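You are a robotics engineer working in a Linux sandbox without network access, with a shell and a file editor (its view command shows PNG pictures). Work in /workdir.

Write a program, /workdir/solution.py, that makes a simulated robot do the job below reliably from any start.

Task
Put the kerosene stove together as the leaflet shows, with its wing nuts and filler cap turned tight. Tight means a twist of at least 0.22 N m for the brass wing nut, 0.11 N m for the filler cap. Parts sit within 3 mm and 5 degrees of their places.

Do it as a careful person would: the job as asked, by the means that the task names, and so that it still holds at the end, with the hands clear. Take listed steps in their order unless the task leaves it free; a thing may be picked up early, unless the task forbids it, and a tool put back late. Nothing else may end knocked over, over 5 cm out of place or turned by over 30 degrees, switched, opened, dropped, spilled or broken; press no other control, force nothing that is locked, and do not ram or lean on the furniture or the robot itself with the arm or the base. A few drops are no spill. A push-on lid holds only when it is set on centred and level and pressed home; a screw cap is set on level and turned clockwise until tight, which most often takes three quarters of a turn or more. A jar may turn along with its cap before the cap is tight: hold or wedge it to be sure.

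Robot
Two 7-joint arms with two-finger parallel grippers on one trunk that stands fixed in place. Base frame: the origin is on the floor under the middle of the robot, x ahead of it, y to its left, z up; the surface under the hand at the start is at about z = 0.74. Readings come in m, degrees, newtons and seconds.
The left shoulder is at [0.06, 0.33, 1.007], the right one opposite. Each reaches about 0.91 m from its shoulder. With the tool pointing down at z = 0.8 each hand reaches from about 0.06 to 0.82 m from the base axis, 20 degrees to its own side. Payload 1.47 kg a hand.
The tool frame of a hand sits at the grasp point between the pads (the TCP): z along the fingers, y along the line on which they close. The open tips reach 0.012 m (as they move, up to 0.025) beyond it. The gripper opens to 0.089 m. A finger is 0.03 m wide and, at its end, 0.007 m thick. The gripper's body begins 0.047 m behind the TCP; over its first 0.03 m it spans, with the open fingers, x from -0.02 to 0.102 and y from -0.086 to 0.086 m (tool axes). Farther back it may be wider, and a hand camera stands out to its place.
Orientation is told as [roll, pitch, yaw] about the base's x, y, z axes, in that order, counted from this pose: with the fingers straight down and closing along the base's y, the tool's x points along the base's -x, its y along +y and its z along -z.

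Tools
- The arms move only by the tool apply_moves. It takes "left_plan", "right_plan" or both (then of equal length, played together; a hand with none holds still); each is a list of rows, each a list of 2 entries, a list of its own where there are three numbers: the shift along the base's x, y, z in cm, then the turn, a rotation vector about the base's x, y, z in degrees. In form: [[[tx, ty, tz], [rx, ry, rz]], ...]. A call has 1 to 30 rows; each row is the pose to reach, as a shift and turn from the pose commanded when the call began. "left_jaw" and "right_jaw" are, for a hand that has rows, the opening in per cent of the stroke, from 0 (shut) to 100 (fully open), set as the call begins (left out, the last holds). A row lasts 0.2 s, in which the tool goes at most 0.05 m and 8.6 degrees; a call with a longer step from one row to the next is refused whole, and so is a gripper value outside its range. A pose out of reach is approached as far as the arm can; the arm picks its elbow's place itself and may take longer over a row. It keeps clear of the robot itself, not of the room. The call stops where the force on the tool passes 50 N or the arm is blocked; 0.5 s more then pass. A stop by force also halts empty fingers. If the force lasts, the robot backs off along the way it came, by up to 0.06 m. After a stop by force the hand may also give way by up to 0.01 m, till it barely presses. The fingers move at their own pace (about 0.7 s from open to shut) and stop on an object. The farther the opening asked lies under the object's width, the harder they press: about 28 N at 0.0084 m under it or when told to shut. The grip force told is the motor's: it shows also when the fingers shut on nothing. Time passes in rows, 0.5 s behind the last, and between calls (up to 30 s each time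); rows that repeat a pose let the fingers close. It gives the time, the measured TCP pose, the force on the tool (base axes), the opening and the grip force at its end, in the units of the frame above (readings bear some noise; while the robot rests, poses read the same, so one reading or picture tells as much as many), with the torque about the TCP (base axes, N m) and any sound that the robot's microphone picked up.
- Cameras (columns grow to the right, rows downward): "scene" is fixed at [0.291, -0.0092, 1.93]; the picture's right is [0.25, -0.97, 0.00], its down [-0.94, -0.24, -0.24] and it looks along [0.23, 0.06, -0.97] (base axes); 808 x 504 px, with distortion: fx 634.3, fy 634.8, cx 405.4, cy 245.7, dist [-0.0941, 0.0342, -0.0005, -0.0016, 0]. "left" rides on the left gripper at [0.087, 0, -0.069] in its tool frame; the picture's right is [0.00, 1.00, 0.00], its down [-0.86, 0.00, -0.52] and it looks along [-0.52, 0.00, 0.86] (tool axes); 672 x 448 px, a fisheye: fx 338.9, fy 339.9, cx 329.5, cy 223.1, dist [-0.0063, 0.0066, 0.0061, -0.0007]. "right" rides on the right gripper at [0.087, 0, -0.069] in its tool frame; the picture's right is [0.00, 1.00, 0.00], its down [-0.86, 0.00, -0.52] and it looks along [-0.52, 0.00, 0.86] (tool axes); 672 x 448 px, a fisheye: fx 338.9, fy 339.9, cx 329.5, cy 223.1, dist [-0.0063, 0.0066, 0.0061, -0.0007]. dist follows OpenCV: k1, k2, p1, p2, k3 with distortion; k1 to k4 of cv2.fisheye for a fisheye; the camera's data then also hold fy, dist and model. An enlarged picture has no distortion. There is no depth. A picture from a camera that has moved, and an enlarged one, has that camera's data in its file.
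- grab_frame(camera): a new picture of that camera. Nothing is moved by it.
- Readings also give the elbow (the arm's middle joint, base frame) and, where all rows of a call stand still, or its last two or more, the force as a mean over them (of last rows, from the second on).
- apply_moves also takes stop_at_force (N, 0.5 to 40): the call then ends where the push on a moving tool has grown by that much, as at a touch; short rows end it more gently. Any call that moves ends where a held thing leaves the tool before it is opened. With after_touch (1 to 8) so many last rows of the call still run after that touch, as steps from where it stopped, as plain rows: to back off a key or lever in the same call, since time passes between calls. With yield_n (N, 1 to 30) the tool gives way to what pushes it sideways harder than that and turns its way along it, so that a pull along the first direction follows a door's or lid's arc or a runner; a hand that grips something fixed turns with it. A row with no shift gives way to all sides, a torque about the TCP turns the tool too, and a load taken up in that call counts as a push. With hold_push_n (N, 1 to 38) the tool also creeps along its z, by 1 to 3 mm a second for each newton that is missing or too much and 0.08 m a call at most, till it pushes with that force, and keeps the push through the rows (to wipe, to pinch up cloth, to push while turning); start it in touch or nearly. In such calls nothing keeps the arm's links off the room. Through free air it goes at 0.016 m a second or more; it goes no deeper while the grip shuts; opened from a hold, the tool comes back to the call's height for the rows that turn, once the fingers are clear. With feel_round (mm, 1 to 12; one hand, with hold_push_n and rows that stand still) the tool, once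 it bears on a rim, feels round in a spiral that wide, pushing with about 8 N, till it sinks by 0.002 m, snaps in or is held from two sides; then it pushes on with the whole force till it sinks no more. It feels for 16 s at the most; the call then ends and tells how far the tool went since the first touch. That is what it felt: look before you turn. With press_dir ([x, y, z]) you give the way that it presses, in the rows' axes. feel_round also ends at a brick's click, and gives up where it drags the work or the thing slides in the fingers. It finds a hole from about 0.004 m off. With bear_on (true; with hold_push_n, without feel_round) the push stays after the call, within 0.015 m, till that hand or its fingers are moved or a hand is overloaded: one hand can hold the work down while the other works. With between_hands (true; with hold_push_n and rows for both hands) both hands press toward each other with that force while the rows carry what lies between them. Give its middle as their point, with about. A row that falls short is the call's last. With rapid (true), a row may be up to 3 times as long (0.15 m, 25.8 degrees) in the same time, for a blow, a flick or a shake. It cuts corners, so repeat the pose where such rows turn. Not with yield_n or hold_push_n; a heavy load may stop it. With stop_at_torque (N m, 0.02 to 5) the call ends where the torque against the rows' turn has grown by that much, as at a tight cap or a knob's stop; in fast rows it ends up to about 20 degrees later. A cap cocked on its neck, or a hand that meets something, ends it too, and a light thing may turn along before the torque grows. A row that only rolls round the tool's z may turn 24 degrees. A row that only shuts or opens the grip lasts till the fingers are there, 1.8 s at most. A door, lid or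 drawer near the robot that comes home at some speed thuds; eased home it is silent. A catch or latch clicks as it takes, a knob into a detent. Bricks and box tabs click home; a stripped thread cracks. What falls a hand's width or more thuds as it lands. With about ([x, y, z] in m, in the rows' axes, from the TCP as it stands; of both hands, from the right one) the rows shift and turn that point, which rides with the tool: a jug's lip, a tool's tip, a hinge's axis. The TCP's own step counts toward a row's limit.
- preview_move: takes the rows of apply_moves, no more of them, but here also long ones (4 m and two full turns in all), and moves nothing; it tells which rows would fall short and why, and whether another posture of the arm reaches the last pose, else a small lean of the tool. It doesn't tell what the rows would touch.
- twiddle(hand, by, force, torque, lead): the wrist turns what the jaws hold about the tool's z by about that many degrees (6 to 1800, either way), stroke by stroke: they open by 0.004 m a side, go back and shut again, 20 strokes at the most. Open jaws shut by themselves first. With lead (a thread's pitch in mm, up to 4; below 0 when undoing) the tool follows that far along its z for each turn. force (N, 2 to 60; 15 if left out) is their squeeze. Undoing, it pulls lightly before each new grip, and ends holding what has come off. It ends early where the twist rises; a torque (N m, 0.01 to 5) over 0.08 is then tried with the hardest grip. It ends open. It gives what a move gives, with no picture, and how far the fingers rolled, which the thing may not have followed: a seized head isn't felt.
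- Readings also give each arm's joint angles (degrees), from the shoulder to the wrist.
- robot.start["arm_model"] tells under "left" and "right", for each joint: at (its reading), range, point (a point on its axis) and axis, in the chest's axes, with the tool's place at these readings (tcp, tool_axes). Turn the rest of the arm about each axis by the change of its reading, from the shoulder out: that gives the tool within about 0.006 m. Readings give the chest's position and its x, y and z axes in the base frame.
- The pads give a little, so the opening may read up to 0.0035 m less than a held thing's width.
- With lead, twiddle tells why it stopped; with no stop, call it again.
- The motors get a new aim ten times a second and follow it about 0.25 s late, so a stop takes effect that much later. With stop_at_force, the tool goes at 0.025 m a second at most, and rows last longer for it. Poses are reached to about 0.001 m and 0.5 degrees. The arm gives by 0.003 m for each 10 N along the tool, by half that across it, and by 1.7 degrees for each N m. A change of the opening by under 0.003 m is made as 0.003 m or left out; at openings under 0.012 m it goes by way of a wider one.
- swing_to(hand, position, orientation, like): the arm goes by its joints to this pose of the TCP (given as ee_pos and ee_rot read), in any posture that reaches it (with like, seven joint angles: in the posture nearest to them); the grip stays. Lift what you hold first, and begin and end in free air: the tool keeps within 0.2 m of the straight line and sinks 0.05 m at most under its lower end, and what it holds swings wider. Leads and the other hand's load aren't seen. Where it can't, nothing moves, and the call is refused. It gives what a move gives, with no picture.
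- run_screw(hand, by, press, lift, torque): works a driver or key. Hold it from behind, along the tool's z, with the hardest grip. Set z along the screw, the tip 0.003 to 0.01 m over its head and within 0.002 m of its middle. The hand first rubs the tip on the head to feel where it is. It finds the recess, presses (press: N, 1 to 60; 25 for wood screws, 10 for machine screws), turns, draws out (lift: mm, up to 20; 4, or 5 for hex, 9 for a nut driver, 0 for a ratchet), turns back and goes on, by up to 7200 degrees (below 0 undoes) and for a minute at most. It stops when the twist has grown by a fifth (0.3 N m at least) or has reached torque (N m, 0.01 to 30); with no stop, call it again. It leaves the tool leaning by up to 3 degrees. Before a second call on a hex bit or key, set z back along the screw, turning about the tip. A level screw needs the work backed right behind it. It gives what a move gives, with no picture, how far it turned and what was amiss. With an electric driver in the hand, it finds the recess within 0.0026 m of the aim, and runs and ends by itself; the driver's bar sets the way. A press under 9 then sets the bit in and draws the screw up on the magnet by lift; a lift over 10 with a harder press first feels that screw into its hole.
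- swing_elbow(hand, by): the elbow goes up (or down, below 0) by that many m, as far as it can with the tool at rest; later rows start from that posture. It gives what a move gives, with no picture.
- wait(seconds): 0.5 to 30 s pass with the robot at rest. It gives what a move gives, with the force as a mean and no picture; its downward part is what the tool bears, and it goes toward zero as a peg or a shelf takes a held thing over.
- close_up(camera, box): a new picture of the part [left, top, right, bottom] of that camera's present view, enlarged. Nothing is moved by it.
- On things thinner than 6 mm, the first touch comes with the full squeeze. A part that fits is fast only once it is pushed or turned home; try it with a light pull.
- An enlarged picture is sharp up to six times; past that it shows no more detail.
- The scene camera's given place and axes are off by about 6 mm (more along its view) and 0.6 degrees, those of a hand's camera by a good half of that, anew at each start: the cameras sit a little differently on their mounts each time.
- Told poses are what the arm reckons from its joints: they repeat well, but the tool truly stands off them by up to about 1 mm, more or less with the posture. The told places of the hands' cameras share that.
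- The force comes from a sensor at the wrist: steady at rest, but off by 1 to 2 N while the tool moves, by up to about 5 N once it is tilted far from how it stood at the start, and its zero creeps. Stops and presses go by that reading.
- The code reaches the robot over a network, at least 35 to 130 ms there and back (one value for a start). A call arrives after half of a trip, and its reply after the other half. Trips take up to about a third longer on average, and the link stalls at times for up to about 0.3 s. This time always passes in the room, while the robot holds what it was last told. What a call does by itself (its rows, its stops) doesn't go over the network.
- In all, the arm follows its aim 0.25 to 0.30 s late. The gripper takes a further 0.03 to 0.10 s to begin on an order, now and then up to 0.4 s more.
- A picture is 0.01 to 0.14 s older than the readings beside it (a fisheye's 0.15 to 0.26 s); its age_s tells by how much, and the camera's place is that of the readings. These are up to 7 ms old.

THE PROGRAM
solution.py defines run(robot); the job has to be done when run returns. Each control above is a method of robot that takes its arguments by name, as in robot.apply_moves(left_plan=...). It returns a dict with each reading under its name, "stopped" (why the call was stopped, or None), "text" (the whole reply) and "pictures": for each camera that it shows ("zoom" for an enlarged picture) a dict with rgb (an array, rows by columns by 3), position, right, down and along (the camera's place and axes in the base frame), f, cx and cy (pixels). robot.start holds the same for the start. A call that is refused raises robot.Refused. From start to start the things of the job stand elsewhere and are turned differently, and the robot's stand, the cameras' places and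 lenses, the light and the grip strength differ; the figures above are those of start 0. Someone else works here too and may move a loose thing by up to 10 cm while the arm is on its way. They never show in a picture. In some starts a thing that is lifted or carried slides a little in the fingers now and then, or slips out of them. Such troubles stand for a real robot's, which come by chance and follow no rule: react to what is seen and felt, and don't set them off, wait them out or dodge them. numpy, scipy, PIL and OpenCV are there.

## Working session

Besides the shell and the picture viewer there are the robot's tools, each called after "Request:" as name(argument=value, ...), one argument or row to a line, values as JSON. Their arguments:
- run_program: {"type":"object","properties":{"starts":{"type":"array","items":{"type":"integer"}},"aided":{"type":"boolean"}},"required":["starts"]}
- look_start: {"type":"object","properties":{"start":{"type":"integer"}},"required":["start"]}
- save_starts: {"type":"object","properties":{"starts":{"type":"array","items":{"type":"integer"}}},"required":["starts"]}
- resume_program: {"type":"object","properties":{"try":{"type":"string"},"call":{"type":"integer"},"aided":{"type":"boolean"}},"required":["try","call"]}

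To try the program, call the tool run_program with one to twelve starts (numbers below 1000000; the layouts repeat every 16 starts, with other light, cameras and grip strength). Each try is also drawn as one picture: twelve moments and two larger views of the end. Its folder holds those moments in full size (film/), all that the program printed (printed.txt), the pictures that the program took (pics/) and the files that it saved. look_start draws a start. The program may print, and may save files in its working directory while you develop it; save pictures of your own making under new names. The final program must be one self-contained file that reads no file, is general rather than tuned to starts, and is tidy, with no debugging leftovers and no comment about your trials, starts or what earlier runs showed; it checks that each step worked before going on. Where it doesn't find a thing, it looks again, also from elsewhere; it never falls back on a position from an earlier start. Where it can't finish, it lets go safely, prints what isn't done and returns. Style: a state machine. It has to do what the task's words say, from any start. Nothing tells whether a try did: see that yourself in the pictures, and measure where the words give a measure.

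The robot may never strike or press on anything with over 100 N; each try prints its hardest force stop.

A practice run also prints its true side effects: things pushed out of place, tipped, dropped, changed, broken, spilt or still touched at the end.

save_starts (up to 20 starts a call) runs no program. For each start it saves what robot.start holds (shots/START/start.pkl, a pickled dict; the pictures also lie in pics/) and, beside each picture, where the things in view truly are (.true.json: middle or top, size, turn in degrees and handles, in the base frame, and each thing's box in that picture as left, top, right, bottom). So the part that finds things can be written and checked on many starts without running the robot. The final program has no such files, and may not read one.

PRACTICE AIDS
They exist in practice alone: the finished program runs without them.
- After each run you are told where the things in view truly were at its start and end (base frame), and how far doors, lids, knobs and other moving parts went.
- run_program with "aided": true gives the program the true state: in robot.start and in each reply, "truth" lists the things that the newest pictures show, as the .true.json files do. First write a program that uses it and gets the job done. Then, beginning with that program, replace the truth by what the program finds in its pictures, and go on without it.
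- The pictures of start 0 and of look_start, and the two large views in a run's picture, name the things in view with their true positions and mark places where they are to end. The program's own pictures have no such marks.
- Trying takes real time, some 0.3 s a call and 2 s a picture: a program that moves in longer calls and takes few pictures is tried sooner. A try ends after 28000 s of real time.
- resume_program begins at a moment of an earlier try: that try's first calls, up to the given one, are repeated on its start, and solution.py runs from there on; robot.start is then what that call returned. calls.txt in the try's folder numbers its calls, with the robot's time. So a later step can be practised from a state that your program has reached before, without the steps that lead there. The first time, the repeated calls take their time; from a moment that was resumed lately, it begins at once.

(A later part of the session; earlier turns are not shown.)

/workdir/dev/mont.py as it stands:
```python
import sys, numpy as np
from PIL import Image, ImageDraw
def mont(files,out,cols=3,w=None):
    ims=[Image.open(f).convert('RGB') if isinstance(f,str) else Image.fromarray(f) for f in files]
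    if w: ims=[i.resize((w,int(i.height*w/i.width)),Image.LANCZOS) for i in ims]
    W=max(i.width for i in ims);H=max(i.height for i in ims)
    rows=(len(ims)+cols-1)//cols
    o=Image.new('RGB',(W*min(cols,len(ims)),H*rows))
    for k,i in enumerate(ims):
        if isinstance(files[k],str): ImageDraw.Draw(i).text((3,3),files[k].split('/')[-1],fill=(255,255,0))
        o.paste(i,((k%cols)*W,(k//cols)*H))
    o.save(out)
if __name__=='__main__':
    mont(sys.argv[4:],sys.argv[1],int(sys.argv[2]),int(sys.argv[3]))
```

Request:
run_program(
  starts=[76,77,78,79,80,81,82,83,84,85,86,87],
)

```text
start 76: the program ran to its end; ended at 1405 s after 714 calls; force stops 0; side effects: none; picture: runs/045_start76/film.png
truly, at the start (base frame, m): stove tank middle [0.545, 0.228, 0.845], turned -83.0 degrees; stove wick middle [0.373, 0.567, 0.778], turned -89.0 degrees; stove wick middle [0.374, 0.535, 0.778], turned -89.0 degrees; stove wick middle [0.374, 0.503, 0.778], turned -89.0 degrees; stove wick middle [0.374, 0.471, 0.778], turned -89.0 degrees; stove wick middle [0.375, 0.439, 0.778], turned -89.0 degrees; stove wick middle [0.375, 0.407, 0.778], turned -89.0 degrees; fuel dipstick middle [0.37, 0.65, 0.746], turned 61.0 degrees; narrow flame sleeve middle [0.487, -0.241, 0.774], turned -174.0 degrees; flame spreader middle [0.673, -0.234, 0.754], turned 25.0 degrees; wide flame sleeve middle [0.392, -0.136, 0.779], turned -112.0 degrees; stove chimney middle [0.386, 0.014, 0.782], turned -97.0 degrees; stove top plate middle [0.581, 0.501, 0.746], turned 93.0 degrees; pan ring middle [0.6, -0.036, 0.76], turned 102.0 degrees; brass wing nut middle [0.387, 0.212, 0.749], turned -109.0 degrees; brass wing nut middle [0.43, 0.556, 0.749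], turned -87.0 degrees
truly, at the end (base frame, m): stove tank middle [0.544, 0.228, 0.845], turned -83.0 degrees; stove wick middle [0.571, 0.248, 0.83], turned 36.0 degrees; stove wick middle [0.54, 0.261, 0.83], turned -81.0 degrees; stove wick middle [0.513, 0.24, 0.83], turned 138.0 degrees; fuel dipstick middle [0.601, 0.153, 0.825], turned 172.0 degrees; narrow flame sleeve middle [0.545, 0.228, 0.872], turned 118.0 degrees; flame spreader middle [0.545, 0.227, 0.912], turned 168.0 degrees; wide flame sleeve middle [0.545, 0.227, 0.877], turned 91.0 degrees; stove chimney middle [0.544, 0.227, 0.88], turned -90.0 degrees; stove top plate middle [0.543, 0.228, 0.936], turned 38.0 degrees; pan ring middle [0.542, 0.219, 0.946], turned -102.0 degrees; brass wing nut middle [0.639, 0.24, 0.942], turned -10.0 degrees; brass wing nut middle [0.486, 0.304, 0.942], turned -69.0 degrees; brass wing nut middle [0.507, 0.139, 0.942], turned 42.0 degrees; filler cap middle [0.452, 0.216, 0.811], turned -107.0 degrees; wick block middle [0.374, 0.477, 0.755], turned -89.0 degrees
#714 The stove is put together.

start 77: the program ran to its end; ended at 1888 s after 757 calls; force stops 0; side effects: none; picture: runs/045_start77/film.png
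truly, at the start (base frame, m): stove tank middle [0.575, 0.05, 0.845], turned -90.0 degrees; stove wick middle [0.442, 0.409, 0.778], turned -95.0 degrees; stove wick middle [0.439, 0.377, 0.778], turned -95.0 degrees; stove wick middle [0.436, 0.346, 0.778], turned -95.0 degrees; stove wick middle [0.434, 0.314, 0.778], turned -95.0 degrees; stove wick middle [0.431, 0.282, 0.778], turned -95.0 degrees; stove wick middle [0.428, 0.25, 0.778], turned -95.0 degrees; fuel dipstick middle [0.375, 0.341, 0.746], turned -1.0 degrees; narrow flame sleeve middle [0.61, -0.355, 0.774], turned -68.0 degrees; flame spreader middle [0.635, -0.485, 0.754], turned 152.0 degrees; wide flame sleeve middle [0.429, -0.325, 0.779], turned -57.0 degrees; stove chimney middle [0.455, -0.149, 0.782], turned -95.0 degrees; stove top plate middle [0.626, 0.346, 0.746], turned -98.0 degrees; pan ring middle [0.665, -0.177, 0.76], turned -88.0 degrees; brass wing nut middle [0.427, 0.153, 0.749], turned 93.0 degrees; brass wing nut middle [0.426, 0.11, 0.749], turned 170.0 degrees
truly, at the end (base frame, m): stove tank middle [0.57, 0.058, 0.845], turned -88.0 degrees; stove wick middle [0.571, 0.024, 0.83], turned -90.0 degrees; stove wick middle [0.6, 0.041, 0.83], turned 152.0 degrees; stove wick middle [0.599, 0.076, 0.83], turned 31.0 degrees; stove wick middle [0.569, 0.091, 0.83], turned -88.0 degrees; fuel dipstick middle [0.62, -0.023, 0.825], turned -149.0 degrees; narrow flame sleeve middle [0.57, 0.058, 0.872], turned 83.0 degrees; flame spreader middle [0.57, 0.057, 0.912], turned 61.0 degrees; wide flame sleeve middle [0.57, 0.057, 0.877], turned -157.0 degrees; stove chimney middle [0.571, 0.057, 0.88], turned 29.0 degrees; stove top plate middle [0.57, 0.057, 0.936],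 turned 32.0 degrees; pan ring middle [0.576, 0.052, 0.946], turned -34.0 degrees; brass wing nut middle [0.666, 0.061, 0.942], turned -17.0 degrees; brass wing nut middle [0.52, 0.139, 0.942], turned -75.0 degrees; brass wing nut middle [0.525, -0.027, 0.942], turned -137.0 degrees; filler cap middle [0.477, 0.055, 0.811], turned 2.0 degrees
#303 Setback: the wide sleeve isn't to be seen in the fingers.
#308 Setback: the wide sleeve isn't to be seen in the fingers.
#311 Setback: the wide sleeve isn't to be seen in the fingers.
#757 The stove is put together.

start 78: the program ran to its end; ended at 1593 s after 829 calls; force stops 0; side effects: none; picture: runs/045_start78/film.png
truly, at the start (base frame, m): stove tank middle [0.653, 0.205, 0.845], turned -92.0 degrees; stove wick middle [0.411, 0.544, 0.778], turned -93.0 degrees; stove wick middle [0.41, 0.512, 0.778], turned -93.0 degrees; stove wick middle [0.408, 0.48, 0.778], turned -93.0 degrees; stove wick middle [0.406, 0.448, 0.778], turned -93.0 degrees; stove wick middle [0.405, 0.416, 0.778], turned -93.0 degrees; stove wick middle [0.403, 0.384, 0.778], turned -93.0 degrees; fuel dipstick middle [0.387, 0.653, 0.746], turned -76.0 degrees; narrow flame sleeve middle [0.557, -0.304, 0.774], turned -111.0 degrees; flame spreader middle [0.669, -0.262, 0.754], turned 165.0 degrees; wide flame sleeve middle [0.48, -0.134, 0.779], turned 87.0 degrees; stove chimney middle [0.434, 0.031, 0.782], turned -94.0 degrees; stove top plate middle [0.606, 0.599, 0.746], turned 174.0 degrees; pan ring middle [0.651, -0.027, 0.76], turned -93.0 degrees; brass wing nut middle [0.697, 0.364, 0.749], turned 173.0 degrees; brass wing nut middle [0.451, 0.18, 0.749], turned 140.0 degrees
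truly, at the end (base frame, m): stove tank middle [0.618, 0.216, 0.845], turned -94.0 degrees; stove wick middle [0.616, 0.182, 0.83], turned 87.0 degrees; stove wick middle [0.646, 0.197, 0.83], turned 139.0 degrees; stove wick middle [0.588, 0.201, 0.83], turned -154.0 degrees; fuel dipstick middle [0.659, 0.131, 0.825], turned 161.0 degrees; narrow flame sleeve middle [0.618, 0.216, 0.872], turned -63.0 degrees; flame spreader middle [0.618, 0.216, 0.912], turned -59.0 degrees; wide flame sleeve middle [0.617, 0.216, 0.877], turned 67.0 degrees; stove chimney middle [0.619, 0.216, 0.88], turned -84.0 degrees; stove top plate middle [0.618, 0.215, 0.936], turned -94.0 degrees; pan ring middle [0.615, 0.207, 0.946], turned -111.0 degrees; brass wing nut middle [0.714, 0.21, 0.942], turned -20.0 degrees; brass wing nut middle [0.575, 0.302, 0.942], turned 96.0 degrees; brass wing nut middle [0.565, 0.136, 0.942], turned 38.0 degrees; filler cap middle [0.525, 0.222, 0.811], turned 63.0 degrees; wick block middle [0.407, 0.454, 0.755], turned -93.0 degrees
#287 Setback: the right hand was stopped on its way (stopped in row 12 (right hand): the held thing left the tool; the commanded pose is now the measured one).
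#351 Setback: the right hand was stopped on its way (stopped in row 7 (right hand): the held thing left the tool; the commanded pose is now the measured one).
#829 The stove is put together.

start 79: the program ran to its end; ended at 1330 s after 674 calls; force stops 0; side effects: none; picture: runs/045_start79/film.png
truly, at the start (base frame, m): stove tank middle [0.555, 0.1, 0.845], turned -94.0 degrees; stove wick middle [0.375, 0.454, 0.778], turned -90.0 degrees; stove wick middle [0.375, 0.422, 0.778], turned -90.0 degrees; stove wick middle [0.375, 0.39, 0.778], turned -90.0 degrees; stove wick middle [0.375, 0.358, 0.778], turned -90.0 degrees; stove wick middle [0.375, 0.326, 0.778], turned -90.0 degrees; stove wick middle [0.374, 0.294, 0.778], turned -90.0 degrees; fuel dipstick middle [0.318, 0.053, 0.746], turned -107.0 degrees; narrow flame sleeve middle [0.542, -0.413, 0.774], turned 172.0 degrees; flame spreader middle [0.427, -0.222, 0.754], turned 98.0 degrees; wide flame sleeve middle [0.42, -0.347, 0.779], turned -128.0 degrees; stove chimney middle [0.403, -0.1, 0.782], turned -90.0 degrees; stove top plate middle [0.579, 0.407, 0.746], turned -68.0 degrees; pan ring middle [0.594, -0.148, 0.76], turned -92.0 degrees; brass wing nut middle [0.36, 0.183, 0.749], turned -176.0 degrees; brass wing nut middle [0.312, 0.343, 0.749], turned 98.0 degrees
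truly, at the end (base frame, m): stove tank middle [0.555, 0.099, 0.845], turned -94.0 degrees; stove wick middle [0.586, 0.115, 0.83], turned 29.0 degrees; stove wick middle [0.557, 0.134, 0.83], turned 86.0 degrees; stove wick middle [0.526, 0.118, 0.83], turned 146.0 degrees; fuel dipstick middle [0.596, 0.015, 0.825], turned 177.0 degrees; narrow flame sleeve middle [0.555, 0.1, 0.872], turned 79.0 degrees; flame spreader middle [0.555, 0.099, 0.912], turned 139.0 degrees; wide flame sleeve middle [0.555, 0.099, 0.877], turned -175.0 degrees; stove chimney middle [0.555, 0.099, 0.88], turned -19.0 degrees; stove top plate middle [0.556, 0.099, 0.936], turned 146.0 degrees; pan ring middle [0.561, 0.093, 0.946], turned -40.0 degrees; brass wing nut middle [0.512, 0.186, 0.942], turned -91.0 degrees; brass wing nut middle [0.502, 0.02, 0.942], turned -168.0 degrees; brass wing nut middle [0.651, 0.093, 0.942], turned -173.0 degrees; filler cap middle [0.462, 0.105, 0.811], turned -133.0 degrees; wick block middle [0.375, 0.364, 0.755], turned -90.0 degrees
#183 Setback: the fingers didn't close on the cap as they should.
#187 The cap stands elsewhere now.
#674 The stove is put together.

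start 80: the program ran to its end; ended at 1387 s after 694 calls; force stops 0; side effects: none; picture: runs/045_start80/film.png
truly, at the start (base frame, m): stove tank middle [0.564, 0.18, 0.845], turned -74.0 degrees; stove wick middle [0.374, 0.5, 0.778], turned -93.0 degrees; stove wick middle [0.372, 0.468, 0.778], turned -93.0 degrees; stove wick middle [0.371, 0.436, 0.778], turned -93.0 degrees; stove wick middle [0.369, 0.404, 0.778], turned -93.0 degrees; stove wick middle [0.368, 0.372, 0.778], turned -93.0 degrees; stove wick middle [0.366, 0.34, 0.778], turned -93.0 degrees; fuel dipstick middle [0.347, 0.596, 0.746], turned -128.0 degrees; narrow flame sleeve middle [0.434, -0.197, 0.774], turned -118.0 degrees; flame spreader middle [0.531, -0.257, 0.754], turned 176.0 degrees; wide flame sleeve middle [0.505, -0.381, 0.779], turned 106.0 degrees; stove chimney middle [0.384, -0.048, 0.782], turned -88.0 degrees; stove top plate middle [0.565, 0.492, 0.746], turned 102.0 degrees; pan ring middle [0.605, -0.1, 0.76], turned -84.0 degrees; brass wing nut middle [0.392, 0.222, 0.749], turned -74.0 degrees; brass wing nut middle [0.366, 0.089, 0.749], turned -141.0 degrees
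truly, at the end (base frame, m): stove tank middle [0.563, 0.18, 0.845], turned -75.0 degrees; stove wick middle [0.572, 0.148, 0.83], turned -44.0 degrees; stove wick middle [0.554, 0.213, 0.83], turned -46.0 degrees; stove wick middle [0.531, 0.189, 0.83], turned 166.0 degrees; stove wick middle [0.539, 0.156, 0.83], turned 161.0 degrees; fuel dipstick middle [0.63, 0.114, 0.825], turned -180.0 degrees; narrow flame sleeve middle [0.564, 0.18, 0.872], turned 167.0 degrees; flame spreader middle [0.565, 0.18, 0.912], turned -64.0 degrees; wide flame sleeve middle [0.563, 0.18, 0.877], turned -158.0 degrees; stove chimney middle [0.564, 0.18, 0.88], turned -13.0 degrees; stove top plate middle [0.564, 0.18, 0.936], turned 165.0 degrees; pan ring middle [0.555, 0.178, 0.946], turned -164.0 degrees; brass wing nut middle [0.656, 0.206, 0.942], turned -179.0 degrees; brass wing nut middle [0.539, 0.088, 0.942], turned 34.0 degrees; brass wing nut middle [0.495, 0.248, 0.942], turned 103.0 degrees; filler cap middle [0.474, 0.156, 0.811], turned 104.0 degrees
#353 Setback: the fingers didn't close on the plate as they should.
#357 The plate stands elsewhere now.
#694 The stove is put together.

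start 81: the program ran to its end; ended at 1539 s after 752 calls; force stops 0; side effects: none; picture: runs/045_start81/film.png
truly, at the start (base frame, m): stove tank middle [0.411, 0.009, 0.845], turned -88.0 degrees; stove wick middle [0.299, 0.357, 0.778], turned -89.0 degrees; stove wick middle [0.299, 0.325, 0.778], turned -89.0 degrees; stove wick middle [0.299, 0.293, 0.778], turned -89.0 degrees; stove wick middle [0.3, 0.261, 0.778], turned -89.0 degrees; stove wick middle [0.3, 0.229, 0.778], turned -89.0 degrees; stove wick middle [0.3, 0.197, 0.778], turned -89.0 degrees; fuel dipstick middle [0.233, 0.414, 0.746], turned -82.0 degrees; narrow flame sleeve middle [0.406, -0.406, 0.774], turned 67.0 degrees; flame spreader middle [0.501, -0.43, 0.754], turned 51.0 degrees; wide flame sleeve middle [0.284, -0.437, 0.779], turned -92.0 degrees; stove chimney middle [0.301, -0.273, 0.782], turned -112.0 degrees; stove top plate middle [0.553, 0.31, 0.746], turned -166.0 degrees; pan ring middle [0.518, -0.229, 0.76], turned -84.0 degrees; brass wing nut middle [0.301, 0.428, 0.749], turned -2.0 degrees; brass wing nut middle [0.243, 0.109, 0.749], turned -87.0 degrees
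truly, at the end (base frame, m): stove tank middle [0.411, 0.009, 0.845], turned -88.0 degrees; stove wick middle [0.411, -0.025, 0.83], turned 76.0 degrees; stove wick middle [0.441, -0.007, 0.83], turned 151.0 degrees; stove wick middle [0.382, -0.009, 0.83], turned -149.0 degrees; fuel dipstick middle [0.46, -0.072, 0.825], turned -74.0 degrees; narrow flame sleeve middle [0.411, 0.009, 0.872], turned 84.0 degrees; flame spreader middle [0.41, 0.01, 0.912], turned 97.0 degrees; wide flame sleeve middle [0.41, 0.009, 0.877], turned -30.0 degrees; stove chimney middle [0.411, 0.009, 0.88], turned 24.0 degrees; stove top plate middle [0.409, 0.008, 0.936], turned 151.0 degrees; pan ring middle [0.406, 0.001, 0.946], turned -106.0 degrees; brass wing nut middle [0.36, 0.091, 0.942], turned -82.0 degrees; brass wing nut middle [0.507, 0.011, 0.942], turned 152.0 degrees; brass wing nut middle [0.365, -0.076, 0.942], turned -147.0 degrees; filler cap middle [0.318, 0.006, 0.811], turned 105.0 degrees; wick block middle [0.298, 0.267, 0.755], turned -89.0 degrees
#167 Setback: the fingers didn't close on the dipstick as they should.
#171 The dipstick stands elsewhere now.
#752 The stove is put together.

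start 82: the program ran to its end; ended at 678 s after 361 calls; force stops 0; side effects: none; picture: runs/045_start82/film.png
truly, at the start (base frame, m): stove tank middle [0.638, 0.076, 0.845], turned 178.0 degrees; stove wick middle [0.441, 0.343, 0.778], turned -89.0 degrees; stove wick middle [0.441, 0.311, 0.778], turned -89.0 degrees; stove wick middle [0.442, 0.279, 0.778], turned -89.0 degrees; stove wick middle [0.443, 0.247, 0.778], turned -89.0 degrees; stove wick middle [0.443, 0.215, 0.778], turned -89.0 degrees; stove wick middle [0.444, 0.183, 0.778], turned -89.0 degrees; fuel dipstick middle [0.36, 0.344, 0.745], turned 79.0 degrees; narrow flame sleeve middle [0.561, -0.472, 0.774], turned 175.0 degrees; flame spreader middle [0.659, -0.42, 0.754], turned 173.0 degrees; wide flame sleeve middle [0.469, -0.336, 0.779], turned 19.0 degrees; stove chimney middle [0.42, -0.188, 0.782], turned 166.0 degrees; stove top plate middle [0.711, 0.405, 0.746], turned -116.0 degrees; pan ring middle [0.651, -0.251, 0.76], turned 6.0 degrees; brass wing nut middle [0.409, 0.017, 0.749], turned 39.0 degrees; brass wing nut middle [0.483, 0.007, 0.749], turned -67.0 degrees
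truly, at the end (base frame, m): stove tank middle [0.615, 0.104, 0.845], turned -178.0 degrees; stove wick middle [0.581, 0.103, 0.83], turned -177.0 degrees; stove wick middle [0.599, 0.074, 0.83], turned 48.0 degrees; stove wick middle [0.633, 0.075, 0.83], turned 124.0 degrees; stove wick middle [0.649, 0.105, 0.83], turned -175.0 degrees; stove wick middle [0.631, 0.134, 0.83], turned -85.0 degrees; stove wick middle [0.597, 0.133, 0.83], turned -148.0 degrees; fuel dipstick middle [0.535, 0.054, 0.825], turned 122.0 degrees; narrow flame sleeve middle [0.615, 0.104, 0.872], turned -47.0 degrees; flame spreader middle [0.616, 0.104, 0.912], turned -35.0 degrees; wide flame sleeve middle [0.401, 0.075, 0.779], turned 39.0 degrees; stove chimney middle [0.42, -0.188, 0.782], turned 166.0 degrees; stove top plate middle [0.711, 0.405, 0.746], turned -116.0 degrees; pan ring middle [0.651, -0.251, 0.76], turned 6.0 degrees; brass wing nut middle [0.409, 0.017, 0.749], turned 39.0 degrees; brass wing nut middle [0.483, 0.007, 0.749], turned -67.0 degrees
#62 Setback: the tank wouldn't slide (it fell short).
#324 Setback: the wide sleeve isn't to be seen in the fingers.
#329 Setback: the wide sleeve isn't to be seen in the fingers.
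#332 Setback: the wide sleeve isn't to be seen in the fingers.
#335 Setback: the wide sleeve isn't to be seen in the fingers.
#338 Setback: the wide sleeve isn't to be seen in the fingers.
#341 Setback: the wide sleeve isn't to be seen in the fingers.
#344 Setback: the wide sleeve isn't to be seen in the fingers.
#347 Setback: the wide sleeve isn't to be seen in the fingers.
#350 Setback: the wide sleeve isn't to be seen in the fingers.
#353 Setback: the wide sleeve isn't to be seen in the fingers.
#356 Setback: the wide sleeve isn't to be seen in the fingers.
#361 Not done: wide sleeve, chimney, plate, nut, nut, nut, pan ring.

start 83: the program ran to its end; ended at 775 s after 445 calls; force stops 0; side effects: none; picture: runs/045_start83/film.png
truly, at the start (base frame, m): stove tank middle [0.725, 0.15, 0.845], turned -90.0 degrees; stove wick middle [0.571, 0.518, 0.778], turned -80.0 degrees; stove wick middle [0.577, 0.487, 0.778], turned -80.0 degrees; stove wick middle [0.582, 0.455, 0.778], turned -80.0 degrees; stove wick middle [0.588, 0.424, 0.778], turned -80.0 degrees; stove wick middle [0.594, 0.393, 0.778], turned -80.0 degrees; stove wick middle [0.6, 0.361, 0.778], turned -80.0 degrees; fuel dipstick middle [0.707, 0.34, 0.746], turned -172.0 degrees; narrow flame sleeve middle [0.627, -0.341, 0.774], turned 107.0 degrees; flame spreader middle [0.779, -0.343, 0.754], turned 126.0 degrees; wide flame sleeve middle [0.614, -0.222, 0.779], turned 15.0 degrees; stove chimney middle [0.607, -0.066, 0.782], turned -82.0 degrees; stove top plate middle [0.787, 0.519, 0.746], turned -178.0 degrees; pan ring middle [0.814, -0.116, 0.76], turned -94.0 degrees; brass wing nut middle [0.84, 0.329, 0.749], turned -114.0 degrees; brass wing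 nut middle [0.558, 0.276, 0.749], turned -144.0 degrees
truly, at the end (base frame, m): stove tank middle [0.725, 0.151, 0.845], turned -90.0 degrees; stove wick middle [0.725, 0.184, 0.83], turned 165.0 degrees; narrow flame sleeve middle [0.725, 0.151, 0.872], turned -134.0 degrees; flame spreader middle [0.725, 0.15, 0.912], turned 155.0 degrees; wide flame sleeve middle [0.724, 0.151, 0.877], turned 32.0 degrees; stove chimney middle [0.725, 0.15, 0.88], turned -64.0 degrees; stove top plate middle [0.724, 0.151, 0.936], turned 150.0 degrees; pan ring middle [0.814, -0.116, 0.76], turned -94.0 degrees; brass wing nut middle [0.84, 0.329, 0.749], turned -114.0 degrees; brass wing nut middle [0.558, 0.276, 0.749], turned -144.0 degrees; brass wing nut middle [0.821, 0.15, 0.948], turned -15.0 degrees; filler cap middle [0.632, 0.151, 0.811], turned -158.0 degrees
#322 The chimney stands elsewhere now.
#428 Setback: no hand has room to turn the nut.
#430 Setback: no hand has room to turn the nut.
#432 Setback: no hand has room to turn the nut.
#434 Setback: no hand has room to turn the nut.
#436 Setback: no hand has room to turn the nut.
#438 Setback: no hand has room to turn the nut.
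#440 Setback: no hand has room to turn the nut.
#442 Setback: no hand has room to turn the nut.
#445 Not done: nut, nut, nut, pan ring.

start 84: the program ran to its end; ended at 1449 s after 716 calls; force stops 0; side effects: none; picture: runs/045_start84/film.png
truly, at the start (base frame, m): stove tank middle [0.498, 0.05, 0.845], turned -94.0 degrees; stove wick middle [0.341, 0.406, 0.778], turned -88.0 degrees; stove wick middle [0.342, 0.374, 0.778], turned -88.0 degrees; stove wick middle [0.343, 0.342, 0.778], turned -88.0 degrees; stove wick middle [0.344, 0.31, 0.778], turned -88.0 degrees; stove wick middle [0.345, 0.278, 0.778], turned -88.0 degrees; stove wick middle [0.346, 0.246, 0.778], turned -88.0 degrees; fuel dipstick middle [0.312, 0.467, 0.746], turned 71.0 degrees; narrow flame sleeve middle [0.463, -0.431, 0.774], turned 41.0 degrees; flame spreader middle [0.551, -0.403, 0.754], turned 112.0 degrees; wide flame sleeve middle [0.342, -0.399, 0.779], turned 42.0 degrees; stove chimney middle [0.335, -0.161, 0.782], turned -95.0 degrees; stove top plate middle [0.583, 0.352, 0.746], turned -77.0 degrees; pan ring middle [0.552, -0.216, 0.76], turned -95.0 degrees; brass wing nut middle [0.409, 0.457, 0.749], turned -62.0 degrees; brass wing nut middle [0.33, 0.099, 0.749], turned 156.0 degrees
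truly, at the end (base frame, m): stove tank middle [0.498, 0.05, 0.845], turned -94.0 degrees; stove wick middle [0.496, 0.016, 0.83], turned 88.0 degrees; stove wick middle [0.527, 0.032, 0.83], turned 146.0 degrees; stove wick middle [0.529, 0.065, 0.83], turned 27.0 degrees; stove wick middle [0.501, 0.084, 0.83], turned 86.0 degrees; stove wick middle [0.47, 0.069, 0.83], turned 102.0 degrees; stove wick middle [0.468, 0.035, 0.83], turned 177.0 degrees; fuel dipstick middle [0.54, -0.035, 0.825], turned 177.0 degrees; narrow flame sleeve middle [0.498, 0.05, 0.872], turned 7.0 degrees; flame spreader middle [0.499, 0.049, 0.912], turned -163.0 degrees; wide flame sleeve middle [0.498, 0.049, 0.877], turned 8.0 degrees; stove chimney middle [0.498, 0.05, 0.88], turned 82.0 degrees; stove top plate middle [0.497, 0.049, 0.936], turned -94.0 degrees; pan ring middle [0.505, 0.043, 0.946], turned -40.0 degrees; brass wing nut middle [0.456, 0.136, 0.942], turned 99.0 degrees; brass wing nut middle [0.594, 0.044, 0.942], turned 161.0 degrees
#716 The stove is put together.

start 85: the program ran to its end; ended at 1500 s after 742 calls; force stops 0; side effects: none; picture: runs/045_start85/film.png
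truly, at the start (base frame, m): stove tank middle [0.482, 0.057, 0.845], turned -90.0 degrees; stove wick middle [0.335, 0.479, 0.778], turned -82.0 degrees; stove wick middle [0.34, 0.448, 0.778], turned -82.0 degrees; stove wick middle [0.344, 0.416, 0.778], turned -82.0 degrees; stove wick middle [0.348, 0.384, 0.778], turned -82.0 degrees; stove wick middle [0.353, 0.353, 0.778], turned -82.0 degrees; stove wick middle [0.357, 0.321, 0.778], turned -82.0 degrees; fuel dipstick middle [0.324, 0.311, 0.746], turned -170.0 degrees; narrow flame sleeve middle [0.439, -0.412, 0.774], turned -22.0 degrees; flame spreader middle [0.544, -0.424, 0.754], turned 110.0 degrees; wide flame sleeve middle [0.324, -0.384, 0.779], turned -16.0 degrees; stove chimney middle [0.342, -0.165, 0.782], turned -92.0 degrees; stove top plate middle [0.551, 0.331, 0.746], turned 93.0 degrees; pan ring middle [0.548, -0.226, 0.76], turned -102.0 degrees; brass wing nut middle [0.283, 0.193, 0.749], turned -19.0 degrees; brass wing nut middle [0.318, -0.029, 0.749], turned 110.0 degrees
truly, at the end (base frame, m): stove tank middle [0.482, 0.057, 0.845], turned -90.0 degrees; stove wick middle [0.511, 0.074, 0.83], turned -118.0 degrees; stove wick middle [0.482, 0.091, 0.83], turned 91.0 degrees; stove wick middle [0.453, 0.074, 0.83], turned 148.0 degrees; stove wick middle [0.453, 0.04, 0.83], turned 165.0 degrees; fuel dipstick middle [0.529, -0.024, 0.825], turned 106.0 degrees; narrow flame sleeve middle [0.482, 0.057, 0.872], turned -66.0 degrees; flame spreader middle [0.482, 0.056, 0.912], turned 111.0 degrees; wide flame sleeve middle [0.483, 0.057, 0.877], turned -87.0 degrees; stove chimney middle [0.482, 0.057, 0.88], turned 136.0 degrees; stove top plate middle [0.482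, 0.058, 0.936], turned 30.0 degrees; pan ring middle [0.48, 0.065, 0.946], turned 108.0 degrees; brass wing nut middle [0.434, -0.026, 0.942], turned -136.0 degrees; brass wing nut middle [0.434, 0.14, 0.942], turned -78.0 degrees; brass wing nut middle [0.578, 0.057, 0.942], turned 162.0 degrees; filler cap middle [0.389, 0.057, 0.811], turned -5.0 degrees
#338 Setback: the fingers didn't close on the chimney as they should.
#345 The chimney stands elsewhere now.
#742 The stove is put together.

start 86: the program ran to its end; ended at 2110 s after 1041 calls; force stops 0; side effects: none; picture: runs/045_start86/film.png
truly, at the start (base frame, m): stove tank middle [0.59, 0.128, 0.845], turned -90.0 degrees; stove wick middle [0.426, 0.47, 0.778], turned -94.0 degrees; stove wick middle [0.423, 0.438, 0.778], turned -94.0 degrees; stove wick middle [0.421, 0.406, 0.778], turned -94.0 degrees; stove wick middle [0.418, 0.374, 0.778], turned -94.0 degrees; stove wick middle [0.416, 0.342, 0.778], turned -94.0 degrees; stove wick middle [0.413, 0.31, 0.778], turned -94.0 degrees; fuel dipstick middle [0.455, 0.434, 0.746], turned 164.0 degrees; narrow flame sleeve middle [0.543, -0.365, 0.774], turned -111.0 degrees; flame spreader middle [0.698, -0.393, 0.754], turned -163.0 degrees; wide flame sleeve middle [0.464, -0.256, 0.779], turned -78.0 degrees; stove chimney middle [0.432, -0.109, 0.782], turned -85.0 degrees; stove top plate middle [0.66, 0.447, 0.746], turned -114.0 degrees; pan ring middle [0.656, -0.182, 0.76], turned -101.0 degrees; brass wing nut middle [0.41, 0.198, 0.749], turned -52.0 degrees; brass wing nut middle [0.39, 0.122, 0.749], turned 37.0 degrees
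truly, at the end (base frame, m): stove tank middle [0.59, 0.129, 0.845], turned -90.0 degrees; stove wick middle [0.59, 0.162, 0.83], turned -85.0 degrees; stove wick middle [0.56, 0.146, 0.83], turned 151.0 degrees; stove wick middle [0.56, 0.112, 0.83], turned 30.0 degrees; fuel dipstick middle [0.636, 0.046, 0.825], turned 134.0 degrees; narrow flame sleeve middle [0.589, 0.128, 0.872], turned 146.0 degrees; flame spreader middle [0.59, 0.129, 0.912], turned -29.0 degrees; wide flame sleeve middle [0.59, 0.129, 0.877], turned -152.0 degrees; stove chimney middle [0.589, 0.129, 0.88], turned -55.0 degrees; stove top plate middle [0.589, 0.128, 0.936], turned 149.0 degrees; pan ring middle [0.596, 0.132, 0.946], turned 35.0 degrees; brass wing nut middle [0.542, 0.212, 0.942], turned 101.0 degrees; brass wing nut middle [0.686, 0.128, 0.942], turned 164.0 degrees; brass wing nut middle [0.541, 0.046, 0.942], turned -165.0 degrees; filler cap middle [0.497, 0.129, 0.811], turned -100.0 degrees; wick block middle [0.406, 0.36, 0.755], turned -85.0 degrees
#284 Setback: the right hand was stopped on its way (stopped in row 4 (right hand): the held thing left the tool; the commanded pose is now the measured one).
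#303 Setback: the narrow sleeve didn't come up with the hand.
solution.py:1821: UserWarning: Gimbal lock detected. Setting third angle to zero since it is not possible to uniquely determine all angles.
  state = getattr(self, state.value)()
#359 Setback: the fingers didn't close on the narrow sleeve as they should.
#363 The narrow sleeve stands elsewhere now.
#458 Setback: the left hand was stopped on its way (stopped in row 6 (left hand): the held thing left the tool; the commanded pose is now the measured one).
#480 Setback: the hand met something on its way down to the nut.
#488 Setback: the fingers didn't close on the nut as they should.
#494 The nut stands elsewhere now.
#526 The nut stands elsewhere now.
#632 Setback: the nut isn't where it was.
#789 Setback: the nut didn't come up with the hand.
#826 Setback: the hand met something on its way down to the nut.
#833 Setback: the hand met something on its way down to the nut.
#932 Setback: the nut doesn't go into its place.
#1041 The stove is put together.

start 87: the program ran to its end; ended at 1319 s after 686 calls; force stops 0; side effects: stove block tipped; stove block on the floor; picture: runs/045_start87/film.png
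truly, at the start (base frame, m): stove tank middle [0.625, 0.05, 0.845], turned -90.0 degrees; stove wick middle [0.503, 0.401, 0.778], turned -91.0 degrees; stove wick middle [0.502, 0.369, 0.778], turned -91.0 degrees; stove wick middle [0.502, 0.337, 0.778], turned -91.0 degrees; stove wick middle [0.501, 0.305, 0.778], turned -91.0 degrees; stove wick middle [0.5, 0.273, 0.778], turned -91.0 degrees; stove wick middle [0.499, 0.241, 0.778], turned -91.0 degrees; fuel dipstick middle [0.424, 0.472, 0.746], turned -138.0 degrees; narrow flame sleeve middle [0.773, -0.458, 0.774], turned 50.0 degrees; flame spreader middle [0.593, -0.445, 0.754], turned -96.0 degrees; wide flame sleeve middle [0.515, -0.323, 0.779], turned 160.0 degrees; stove chimney middle [0.503, -0.15, 0.782], turned -90.0 degrees; stove top plate middle [0.698, 0.352, 0.746], turned 163.0 degrees; pan ring middle [0.705, -0.215, 0.76], turned -80.0 degrees; brass wing nut middle [0.428, 0.177, 0.749], turned 95.0 degrees; brass wing nut middle [0.473, 0.127, 0.749], turned -39.0 degrees
truly, at the end (base frame, m): stove tank middle [0.559, 0.05, 0.845], turned -89.0 degrees; stove wick middle [0.531, 0.032, 0.83], turned 33.0 degrees; fuel dipstick middle [0.609, -0.031, 0.825], turned 137.0 degrees; narrow flame sleeve middle [0.56, 0.05, 0.872], turned 21.0 degrees; flame spreader middle [0.559, 0.049, 0.912], turned -48.0 degrees; wide flame sleeve middle [0.559, 0.049, 0.877], turned -167.0 degrees; stove chimney middle [0.559, 0.049, 0.88], turned -74.0 degrees; stove top plate middle [0.625, 0.358, 0.746], turned 168.0 degrees; pan ring middle [0.705, -0.215, 0.76], turned -80.0 degrees; brass wing nut middle [0.428, 0.177, 0.749], turned 95.0 degrees; brass wing nut middle [0.459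, -0.179, 0.749], turned 30.0 degrees; filler cap middle [0.467, 0.047, 0.811], turned -165.0 degrees
#60 Setback: the nut didn't come up with the hand.
#82 Setback: the fingers didn't close on the nut as they should.
#89 The nut stands elsewhere now.
#480 Setback: the plate isn't where it was.
#517 Looking again for the plate.
#541 Looking again for the plate.
#565 Looking again for the plate.
#589 Looking again for the plate.
#613 Looking again for the plate.
#637 Looking again for the plate.
#661 Looking again for the plate.
#686 Not done: plate, nut, nut, nut, pan ring.
```

```bash
cd /workdir && for d in runs/045_*; do cp -al $d/pics $d/kept; done; cat dev/seg.sh; ls runs/045_start82 | grep -v '^p0' | sed -n '1,200p' | grep -i -E 'wide|slide|tank' | tr '\n' ' ' | cut -c1-2500; dev/seg.sh 045_start82 312 336 200
```

```text
#!/bin/bash
# seg.sh dir from to [width]: log between call numbers
awk -v a=$2 -v b=$3 '/^#[0-9]+ /{n=substr($1,2)+0} n>=a&&n<=b' /workdir/runs/$1/log.txt | sed -E 's/ *\| q .*//; s/ +/ /g; s/-0\.0+([, ])/0\1/g; s/([ ,RFTdrs])0\.0+([, ])/\10\2/g' | grep -vE "${X:-^$}" | cut -c1-${4:-140}
o0055_fetch_tank.jpg o0062_slide_tank.jpg o0067_fetch_tank.jpg o0074_slide_tank.jpg o0084_look_at_stove_tank.jpg o0086_look_at_guide_tank.jpg o0092_look_at_guide_tank.jpg o0101_look_at_stove_tank.jpg o0103_look_at_guide_tank.jpg o0109_look_at_guide_tank.jpg o0118_look_at_stove_tank.jpg o0120_look_at_guide_tank.jpg o0126_look_at_guide_tank.jpg o0135_look_at_stove_tank.jpg o0137_look_at_guide_tank.jpg o0143_look_at_guide_tank.jpg o0152_look_at_stove_tank.jpg o0154_look_at_guide_tank.jpg o0160_look_at_guide_tank.jpg o0169_look_at_stove_tank.jpg o0171_look_at_guide_tank.jpg o0177_look_at_guide_tank.jpg o0186_look_at_stove_tank.jpg o0188_look_at_guide_tank.jpg o0194_look_at_guide_tank.jpg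 o0204_look_at_stove_tank.jpg o0206_look_at_guide_tank.jpg o0212_look_at_guide_tank.jpg o0215_look_at_guide_tank.jpg o0217_look_at_guide_tank.jpg o0288_look_at_stove_tank.jpg o0290_look_at_guide_tank.jpg o0296_look_at_guide_tank.jpg o0305_look_at_stove_tank.jpg o0307_look_at_guide_tank.jpg o0313_look_at_guide_tank.jpg o0316_fetch_wide_sleeve.jpg o0322_look_at_stove_tank.jpg o0324_look_at_load_wide_sleeve.jpg o0327_look_at_stove_tank.jpg o0329_look_at_load_wide_sleeve.jpg o0332_look_at_load_wide_sleeve.jpg o0335_look_at_load_wide_sleeve.jpg o0338_look_at_load_wide_sleeve.jpg o0341_look_at_load_wide_sleeve.jpg o0344_look_at_load_wide_sleeve.jpg o0347_look_at_load_wide_sleeve.jpg o0350_look_at_load_wide_sleeve.jpg o0353_look_at_load_wide_sleeve.jpg o0356_look_at_load_wide_sleeve.jpg 
#312 t586 r3 P612.5,98.7,973.8 R-0.4,20.1,-117.7 F-0.1,0.3,0.1 T-0.06,0,-0.05 w23.7/0
== check spreader real 860
 fit look_at_guide tank M(0.92,141) d-0.1,0.4,0 r0,0,0 s0.4
 fit shows_seated spreader M(0.95,72) d0.9,0.1,-0.7 r0,0,0 s0.5
>> Done: spreader.
== plan wide sleeve real 861
 errand wide sleeve right seat 4.3 -0,-10,90 -> -0,-10,77 cpu 1
== fetch wide sleeve real 862
#314 t592 r24 jaw=24.7 P426.5,-339.4,929.9 R-0.1,-10.1,90.1 F0,0.2,0.3 T-0.04,0.03,-0.03 w23.7/0
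 fit review pan ring M(0.63,217) d0.7,0.3,0 r0,0,-0.7 s-0.0
 fit review chimney M(0.84,112) d-0.3,0.7,0 r0,0,0 s0.1
 fit review wide sleeve M(0.79,172) d-0.6,0.1,0 r0,0,0 s0.3
 find_near fetch wide sleeve M(0.82,178) d-0.9,0.4,0 r0,0,0 s0.5
== pick wide sleeve real 868
#317 t594 r1 P425.5,-339.1,930.3 R-0.1,-10.1,90.2 F0.1,0.3,0.1 T-0.06,0.03,-0.03 w23.7/0
#318 t598 r20 force=4 P425.7,-339.0,834.5 R-0.1,-10.1,90.2 F0.1,0.2,0.3 T-0.05,0.04,-0.02 w23.7/0
#319 t599 r1 jaw=0 P425.7,-339.0,834.5 R0,-10.1,90.1 F0,0.3,0.2 T-0.06,0.09,-0.03 w5.1/27
#320 t601 r7 P425.7,-339.1,929.7 R0,-10.1,90.2 F0,0.2,-0.8 T-0.04,0.05,-0.03 w5.1/27
== aim wide sleeve real 877
#321 t606 r19 P572.4,110.0,1066.3 R-0.2,-10.0,77.5 F0,0.1,-0.8 T-0.02,0.05,-0.03 w2.7/25
 fit look_at_stove tank M(0.72,558) d0.5,0.2,0.1 r0,0,0 s0.6
#323 t607 r2 P573.0,109.7,1037.7 R-0.2,-10.0,77.5 F-0.3,0.3,-0.7 T-0.05,0.01,-0.04 w2.7/25
 fit look_at_load wide sleeve M(0.23,41) d0.5,1.0,0.4 r-0.9,0.5,0.2 s0.1
 best_fit look_at_load wide sleeve M(0.26,47) d-6.6,1.2,2.0 r-0.9,-8.6,0.1 s0.1
>> Setback: the wide sleeve isn't to be seen in the fingers.
== recover wide sleeve real 888
#325 t609 r3 P572.8,109.8,1067.8 R-0.2,-10.0,77.6 F0,0.2,-1.0 T-0.02,0.04,-0.04 w2.7/24
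== aim wide sleeve real 890
#326 t610 r2 P572.6,110.1,1066.1 R-0.2,-10.0,77.5 F0,0.3,-0.9 T-0.04,0.05,-0.03 w2.7/24
 fit look_at_stove tank M(0.71,551) d-1.2,-0.8,0 r0,0,0 s0.1
#328 t611 r2 P572.1,108.9,1037.3 R-0.2,-10.0,77.5 F0,0.4,-0.8 T-0.05,0.05,-0.03 w2.7/25
 fit look_at_load wide sleeve M(0.19,34) d0.4,0.8,0.2 r-0.6,-0.4,0.1 s0.4
 best_fit look_at_load wide sleeve M(0.29,51) d-17.5,1.7,5.7 r-1.4,-14.2,0 s0.2
>> Setback: the wide sleeve isn't to be seen in the fingers.
== recover wide sleeve real 897
#330 t613 r3 P571.7,108.9,1068.5 R-0.2,-10.0,77.5 F-0.2,0.3,-0.8 T-0.06,0.02,-0.04 w2.7/25
== aim wide sleeve real 899
#331 t618 r19 P425.8,-342.8,929.6 R0,-10.0,90.1 F-0.2,0.2,-1.0 T-0.03,0.03,-0.03 w2.7/25
 fit look_at_load wide sleeve M(0.20,36) d-0.4,0.1,-0.1 r0.1,-0.3,0 s0.2
 best_fit look_at_load wide sleeve M(0.27,49) d-12.2,0.3,7.1 r-0.4,-9.9,0 s-0.2
>> Setback: the wide sleeve isn't to be seen in the fingers.
== recover wide sleeve real 907
#333 t619 r4 P426.0,-342.6,989.9 R0,-10.1,90.1 F-0.1,0.1,-1.1 T-0.01,0.03,-0.04 w2.7/25
== aim wide sleeve real 910
#334 t623 r14 P360.1,56.4,929.5 R0,-10.0,120.1 F0,0.2,-0.9 T-0.05,0.06,-0.03 w2.7/25
 fit look_at_load wide sleeve M(0.20,37) d-0.1,-0.1,0 r0,0.2,0 s-0.1
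 best_fit look_at_load wide sleeve M(0.25,44) d-4.0,0.4,-1.2 r-0.5,-0.9,0.1 s0.2
>> Setback: the wide sleeve isn't to be seen in the fingers.
== recover wide sleeve real 917
#336 t625 r4 P359.9,56.6,990.2 R0,-10.0,120.1 F0.1,0.1,-0.9 T-0.04,0.08,-0.03 w2.7/25
== aim wide sleeve real 920
```

```bash
cd /workdir/dev && X='fit review|^==' ./seg.sh 045_start77 294 322 170; python mont.py /tmp/m.jpg 3 500 ../runs/045_start82/o0316_fetch_wide_sleeve.jpg ../runs/045_start82/o0324_look_at_load_wide_sleeve.jpg ../runs/045_start82/o0322_look_at_stove_tank.jpg ../runs/045_start77/o0303_look_at_load_wide_sleeve.jpg ../runs/045_start77/o0314_look_at_load_wide_sleeve.jpg ../runs/045_start77/o0301_look_at_stove_tank.jpg
```

```text
#296 t897 r1 P428.5,-282.5,927.7 R-0.1,0.2,180.0 F-0.3,0.2,0.1 T-0.05,-0.04,0.01 w23.8/0
#297 t901 r20 force=4 P429.1,-282.2,832.4 R-0.1,0.1,180.0 F-0.5,0.3,0.7 T-0.07,-0.07,0.01 w23.8/0
#298 t902 r1 jaw=0 P429.2,-282.2,832.4 R-0.1,0.2,180.0 F-0.4,0.4,0.5 T-0.08,-0.03,0.02 w5.3/26
#299 t904 r7 P428.5,-282.6,927.3 R-0.2,0.1,180.0 F-0.3,0.5,-0.8 T-0.05,-0.05,0.01 w5.3/27
#300 t910 r22 P538.4,27.7,1067.7 R-0.3,0.4,-60.2 F-0.2,0.3,-0.6 T-0.09,0.01,0.01 w5.3/26
 fit look_at_stove tank M(0.68,533) d-1.6,-1.0,0 r0,0.0,0.1 s-0.2
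#302 t911 r2 P537.0,26.4,1035.3 R-0.3,0.4,-60.2 F-0.2,0.1,-0.4 T-0.05,0.01,0.02 w5.3/27
 fit look_at_load wide sleeve M(0.33,63) d-1.6,-1.1,1.0 r1.2,-1.4,0 s-0.3
 best_fit look_at_load wide sleeve M(0.46,86) d-10.0,0.4,0.2 r-0.2,-8.3,0 s-0.1
>> Setback: the wide sleeve isn't to be seen in the fingers.
#304 t913 r5 P537.0,26.6,1095.1 R-0.3,0.4,-60.2 F-0.2,0.2,-0.4 T-0.06,0.02,0.01 w5.3/27
#305 t914 r2 P537.0,26.7,1068.0 R-0.3,0.4,-60.2 F-0.4,0.2,-0.6 T-0.07,-0.03,0.02 w5.3/27
 fit look_at_stove tank M(0.69,540) d-0.3,0.7,0 r0,0,0.0 s-0.2
#307 t916 r2 P536.8,27.5,1034.8 R-0.4,0.4,-60.3 F-0.1,0.3,-0.9 T-0.08,0.01,0.01 w5.3/27
 fit look_at_load wide sleeve M(0.30,58) d-1.6,-0.7,0.5 r0.9,-1.3,0 s0.0
 best_fit look_at_load wide sleeve M(0.43,83) d-2.1,-0.7,6.6 r0.6,-2.0,0 s-0.2
>> Setback: the wide sleeve isn't to be seen in the fingers.
#309 t918 r5 P536.9,27.2,1095.8 R-0.3,0.4,-59.8 F-0.1,0.2,-0.6 T-0.07,0.01,0.01 w5.3/27
#310 t923 r21 P432.2,-272.6,926.4 R-0.3,0.3,-179.9 F-0.2,0.2,-0.8 T0,-0.03,0.01 w5.3/27
 fit look_at_load wide sleeve M(0.30,57) d-1.9,-1.0,1.0 r1.0,-1.8,0 s-0.4
 best_fit look_at_load wide sleeve M(0.44,85) d-2.1,-1.4,7.6 r1.3,-1.7,0 s-0.3
>> Setback: the wide sleeve isn't to be seen in the fingers.
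#312 t925 r5 P432.6,-272.2,987.8 R-0.3,0.3,-179.9 F-0.2,0.1,-0.8 T0.01,-0.03,0.01 w5.3/27
#313 t926 r3 P456.6,-272.1,926.9 R-0.3,0.3,-179.8 F-0.5,0.2,-0.9 T-0.01,-0.06,0.02 w5.3/27
 fit look_at_load wide sleeve M(0.32,61) d-1.4,-1.4,1.3 r1.4,-1.6,0 s-0.4
 best_fit look_at_load wide sleeve M(0.52,100) d-0.9,-2.6,9.2 r2.4,-0.9,0 s-0.3
#315 t929 r6 P456.5,-270.4,846.0 R2.0,1.4,-179.9 F-0.2,-0.1,-0.7 T0.03,-0.04,0.02 w5.3/27
#316 t931 r5 force=4 P457.1,-269.7,839.8 R2.3,1.0,-179.9 F-0.2,0.1,0.6 T0.01,0,0.02 w5.0/27 the force on the tool chan
#317 t932 r1 jaw=15.4 P456.1,-270.3,839.9 R2.3,1.0,-179.9 F-0.2,0.2,0.2 T-0.05,-0.04,0.02 w13.9/0
#318 t933 r4 P456.2,-270.2,900.3 R2.3,1.2,-179.9 F-0.3,0.2,0 T-0.06,-0.04,0.02 w13.9/0
 errand wide sleeve right seat 2.7 0,0,-135 -> 0,-0,120 cpu 57
#319 t966 r8 jaw=24.7 P487.2,-346.5,927.6 R-0.1,0.2,-134.9 F-0.4,0.2,0.1 T-0.04,-0.05,0.01 w22.1/0
 find_near fetch wide sleeve M(0.82,176) d0,1.0,0 r0,0,0 s0.1
#322 t967 r1 P487.3,-344.8,927.6 R0,0.2,-134.9 F-0.5,0.1,0 T-0.03,-0.06,0.01 w22.1/0
```

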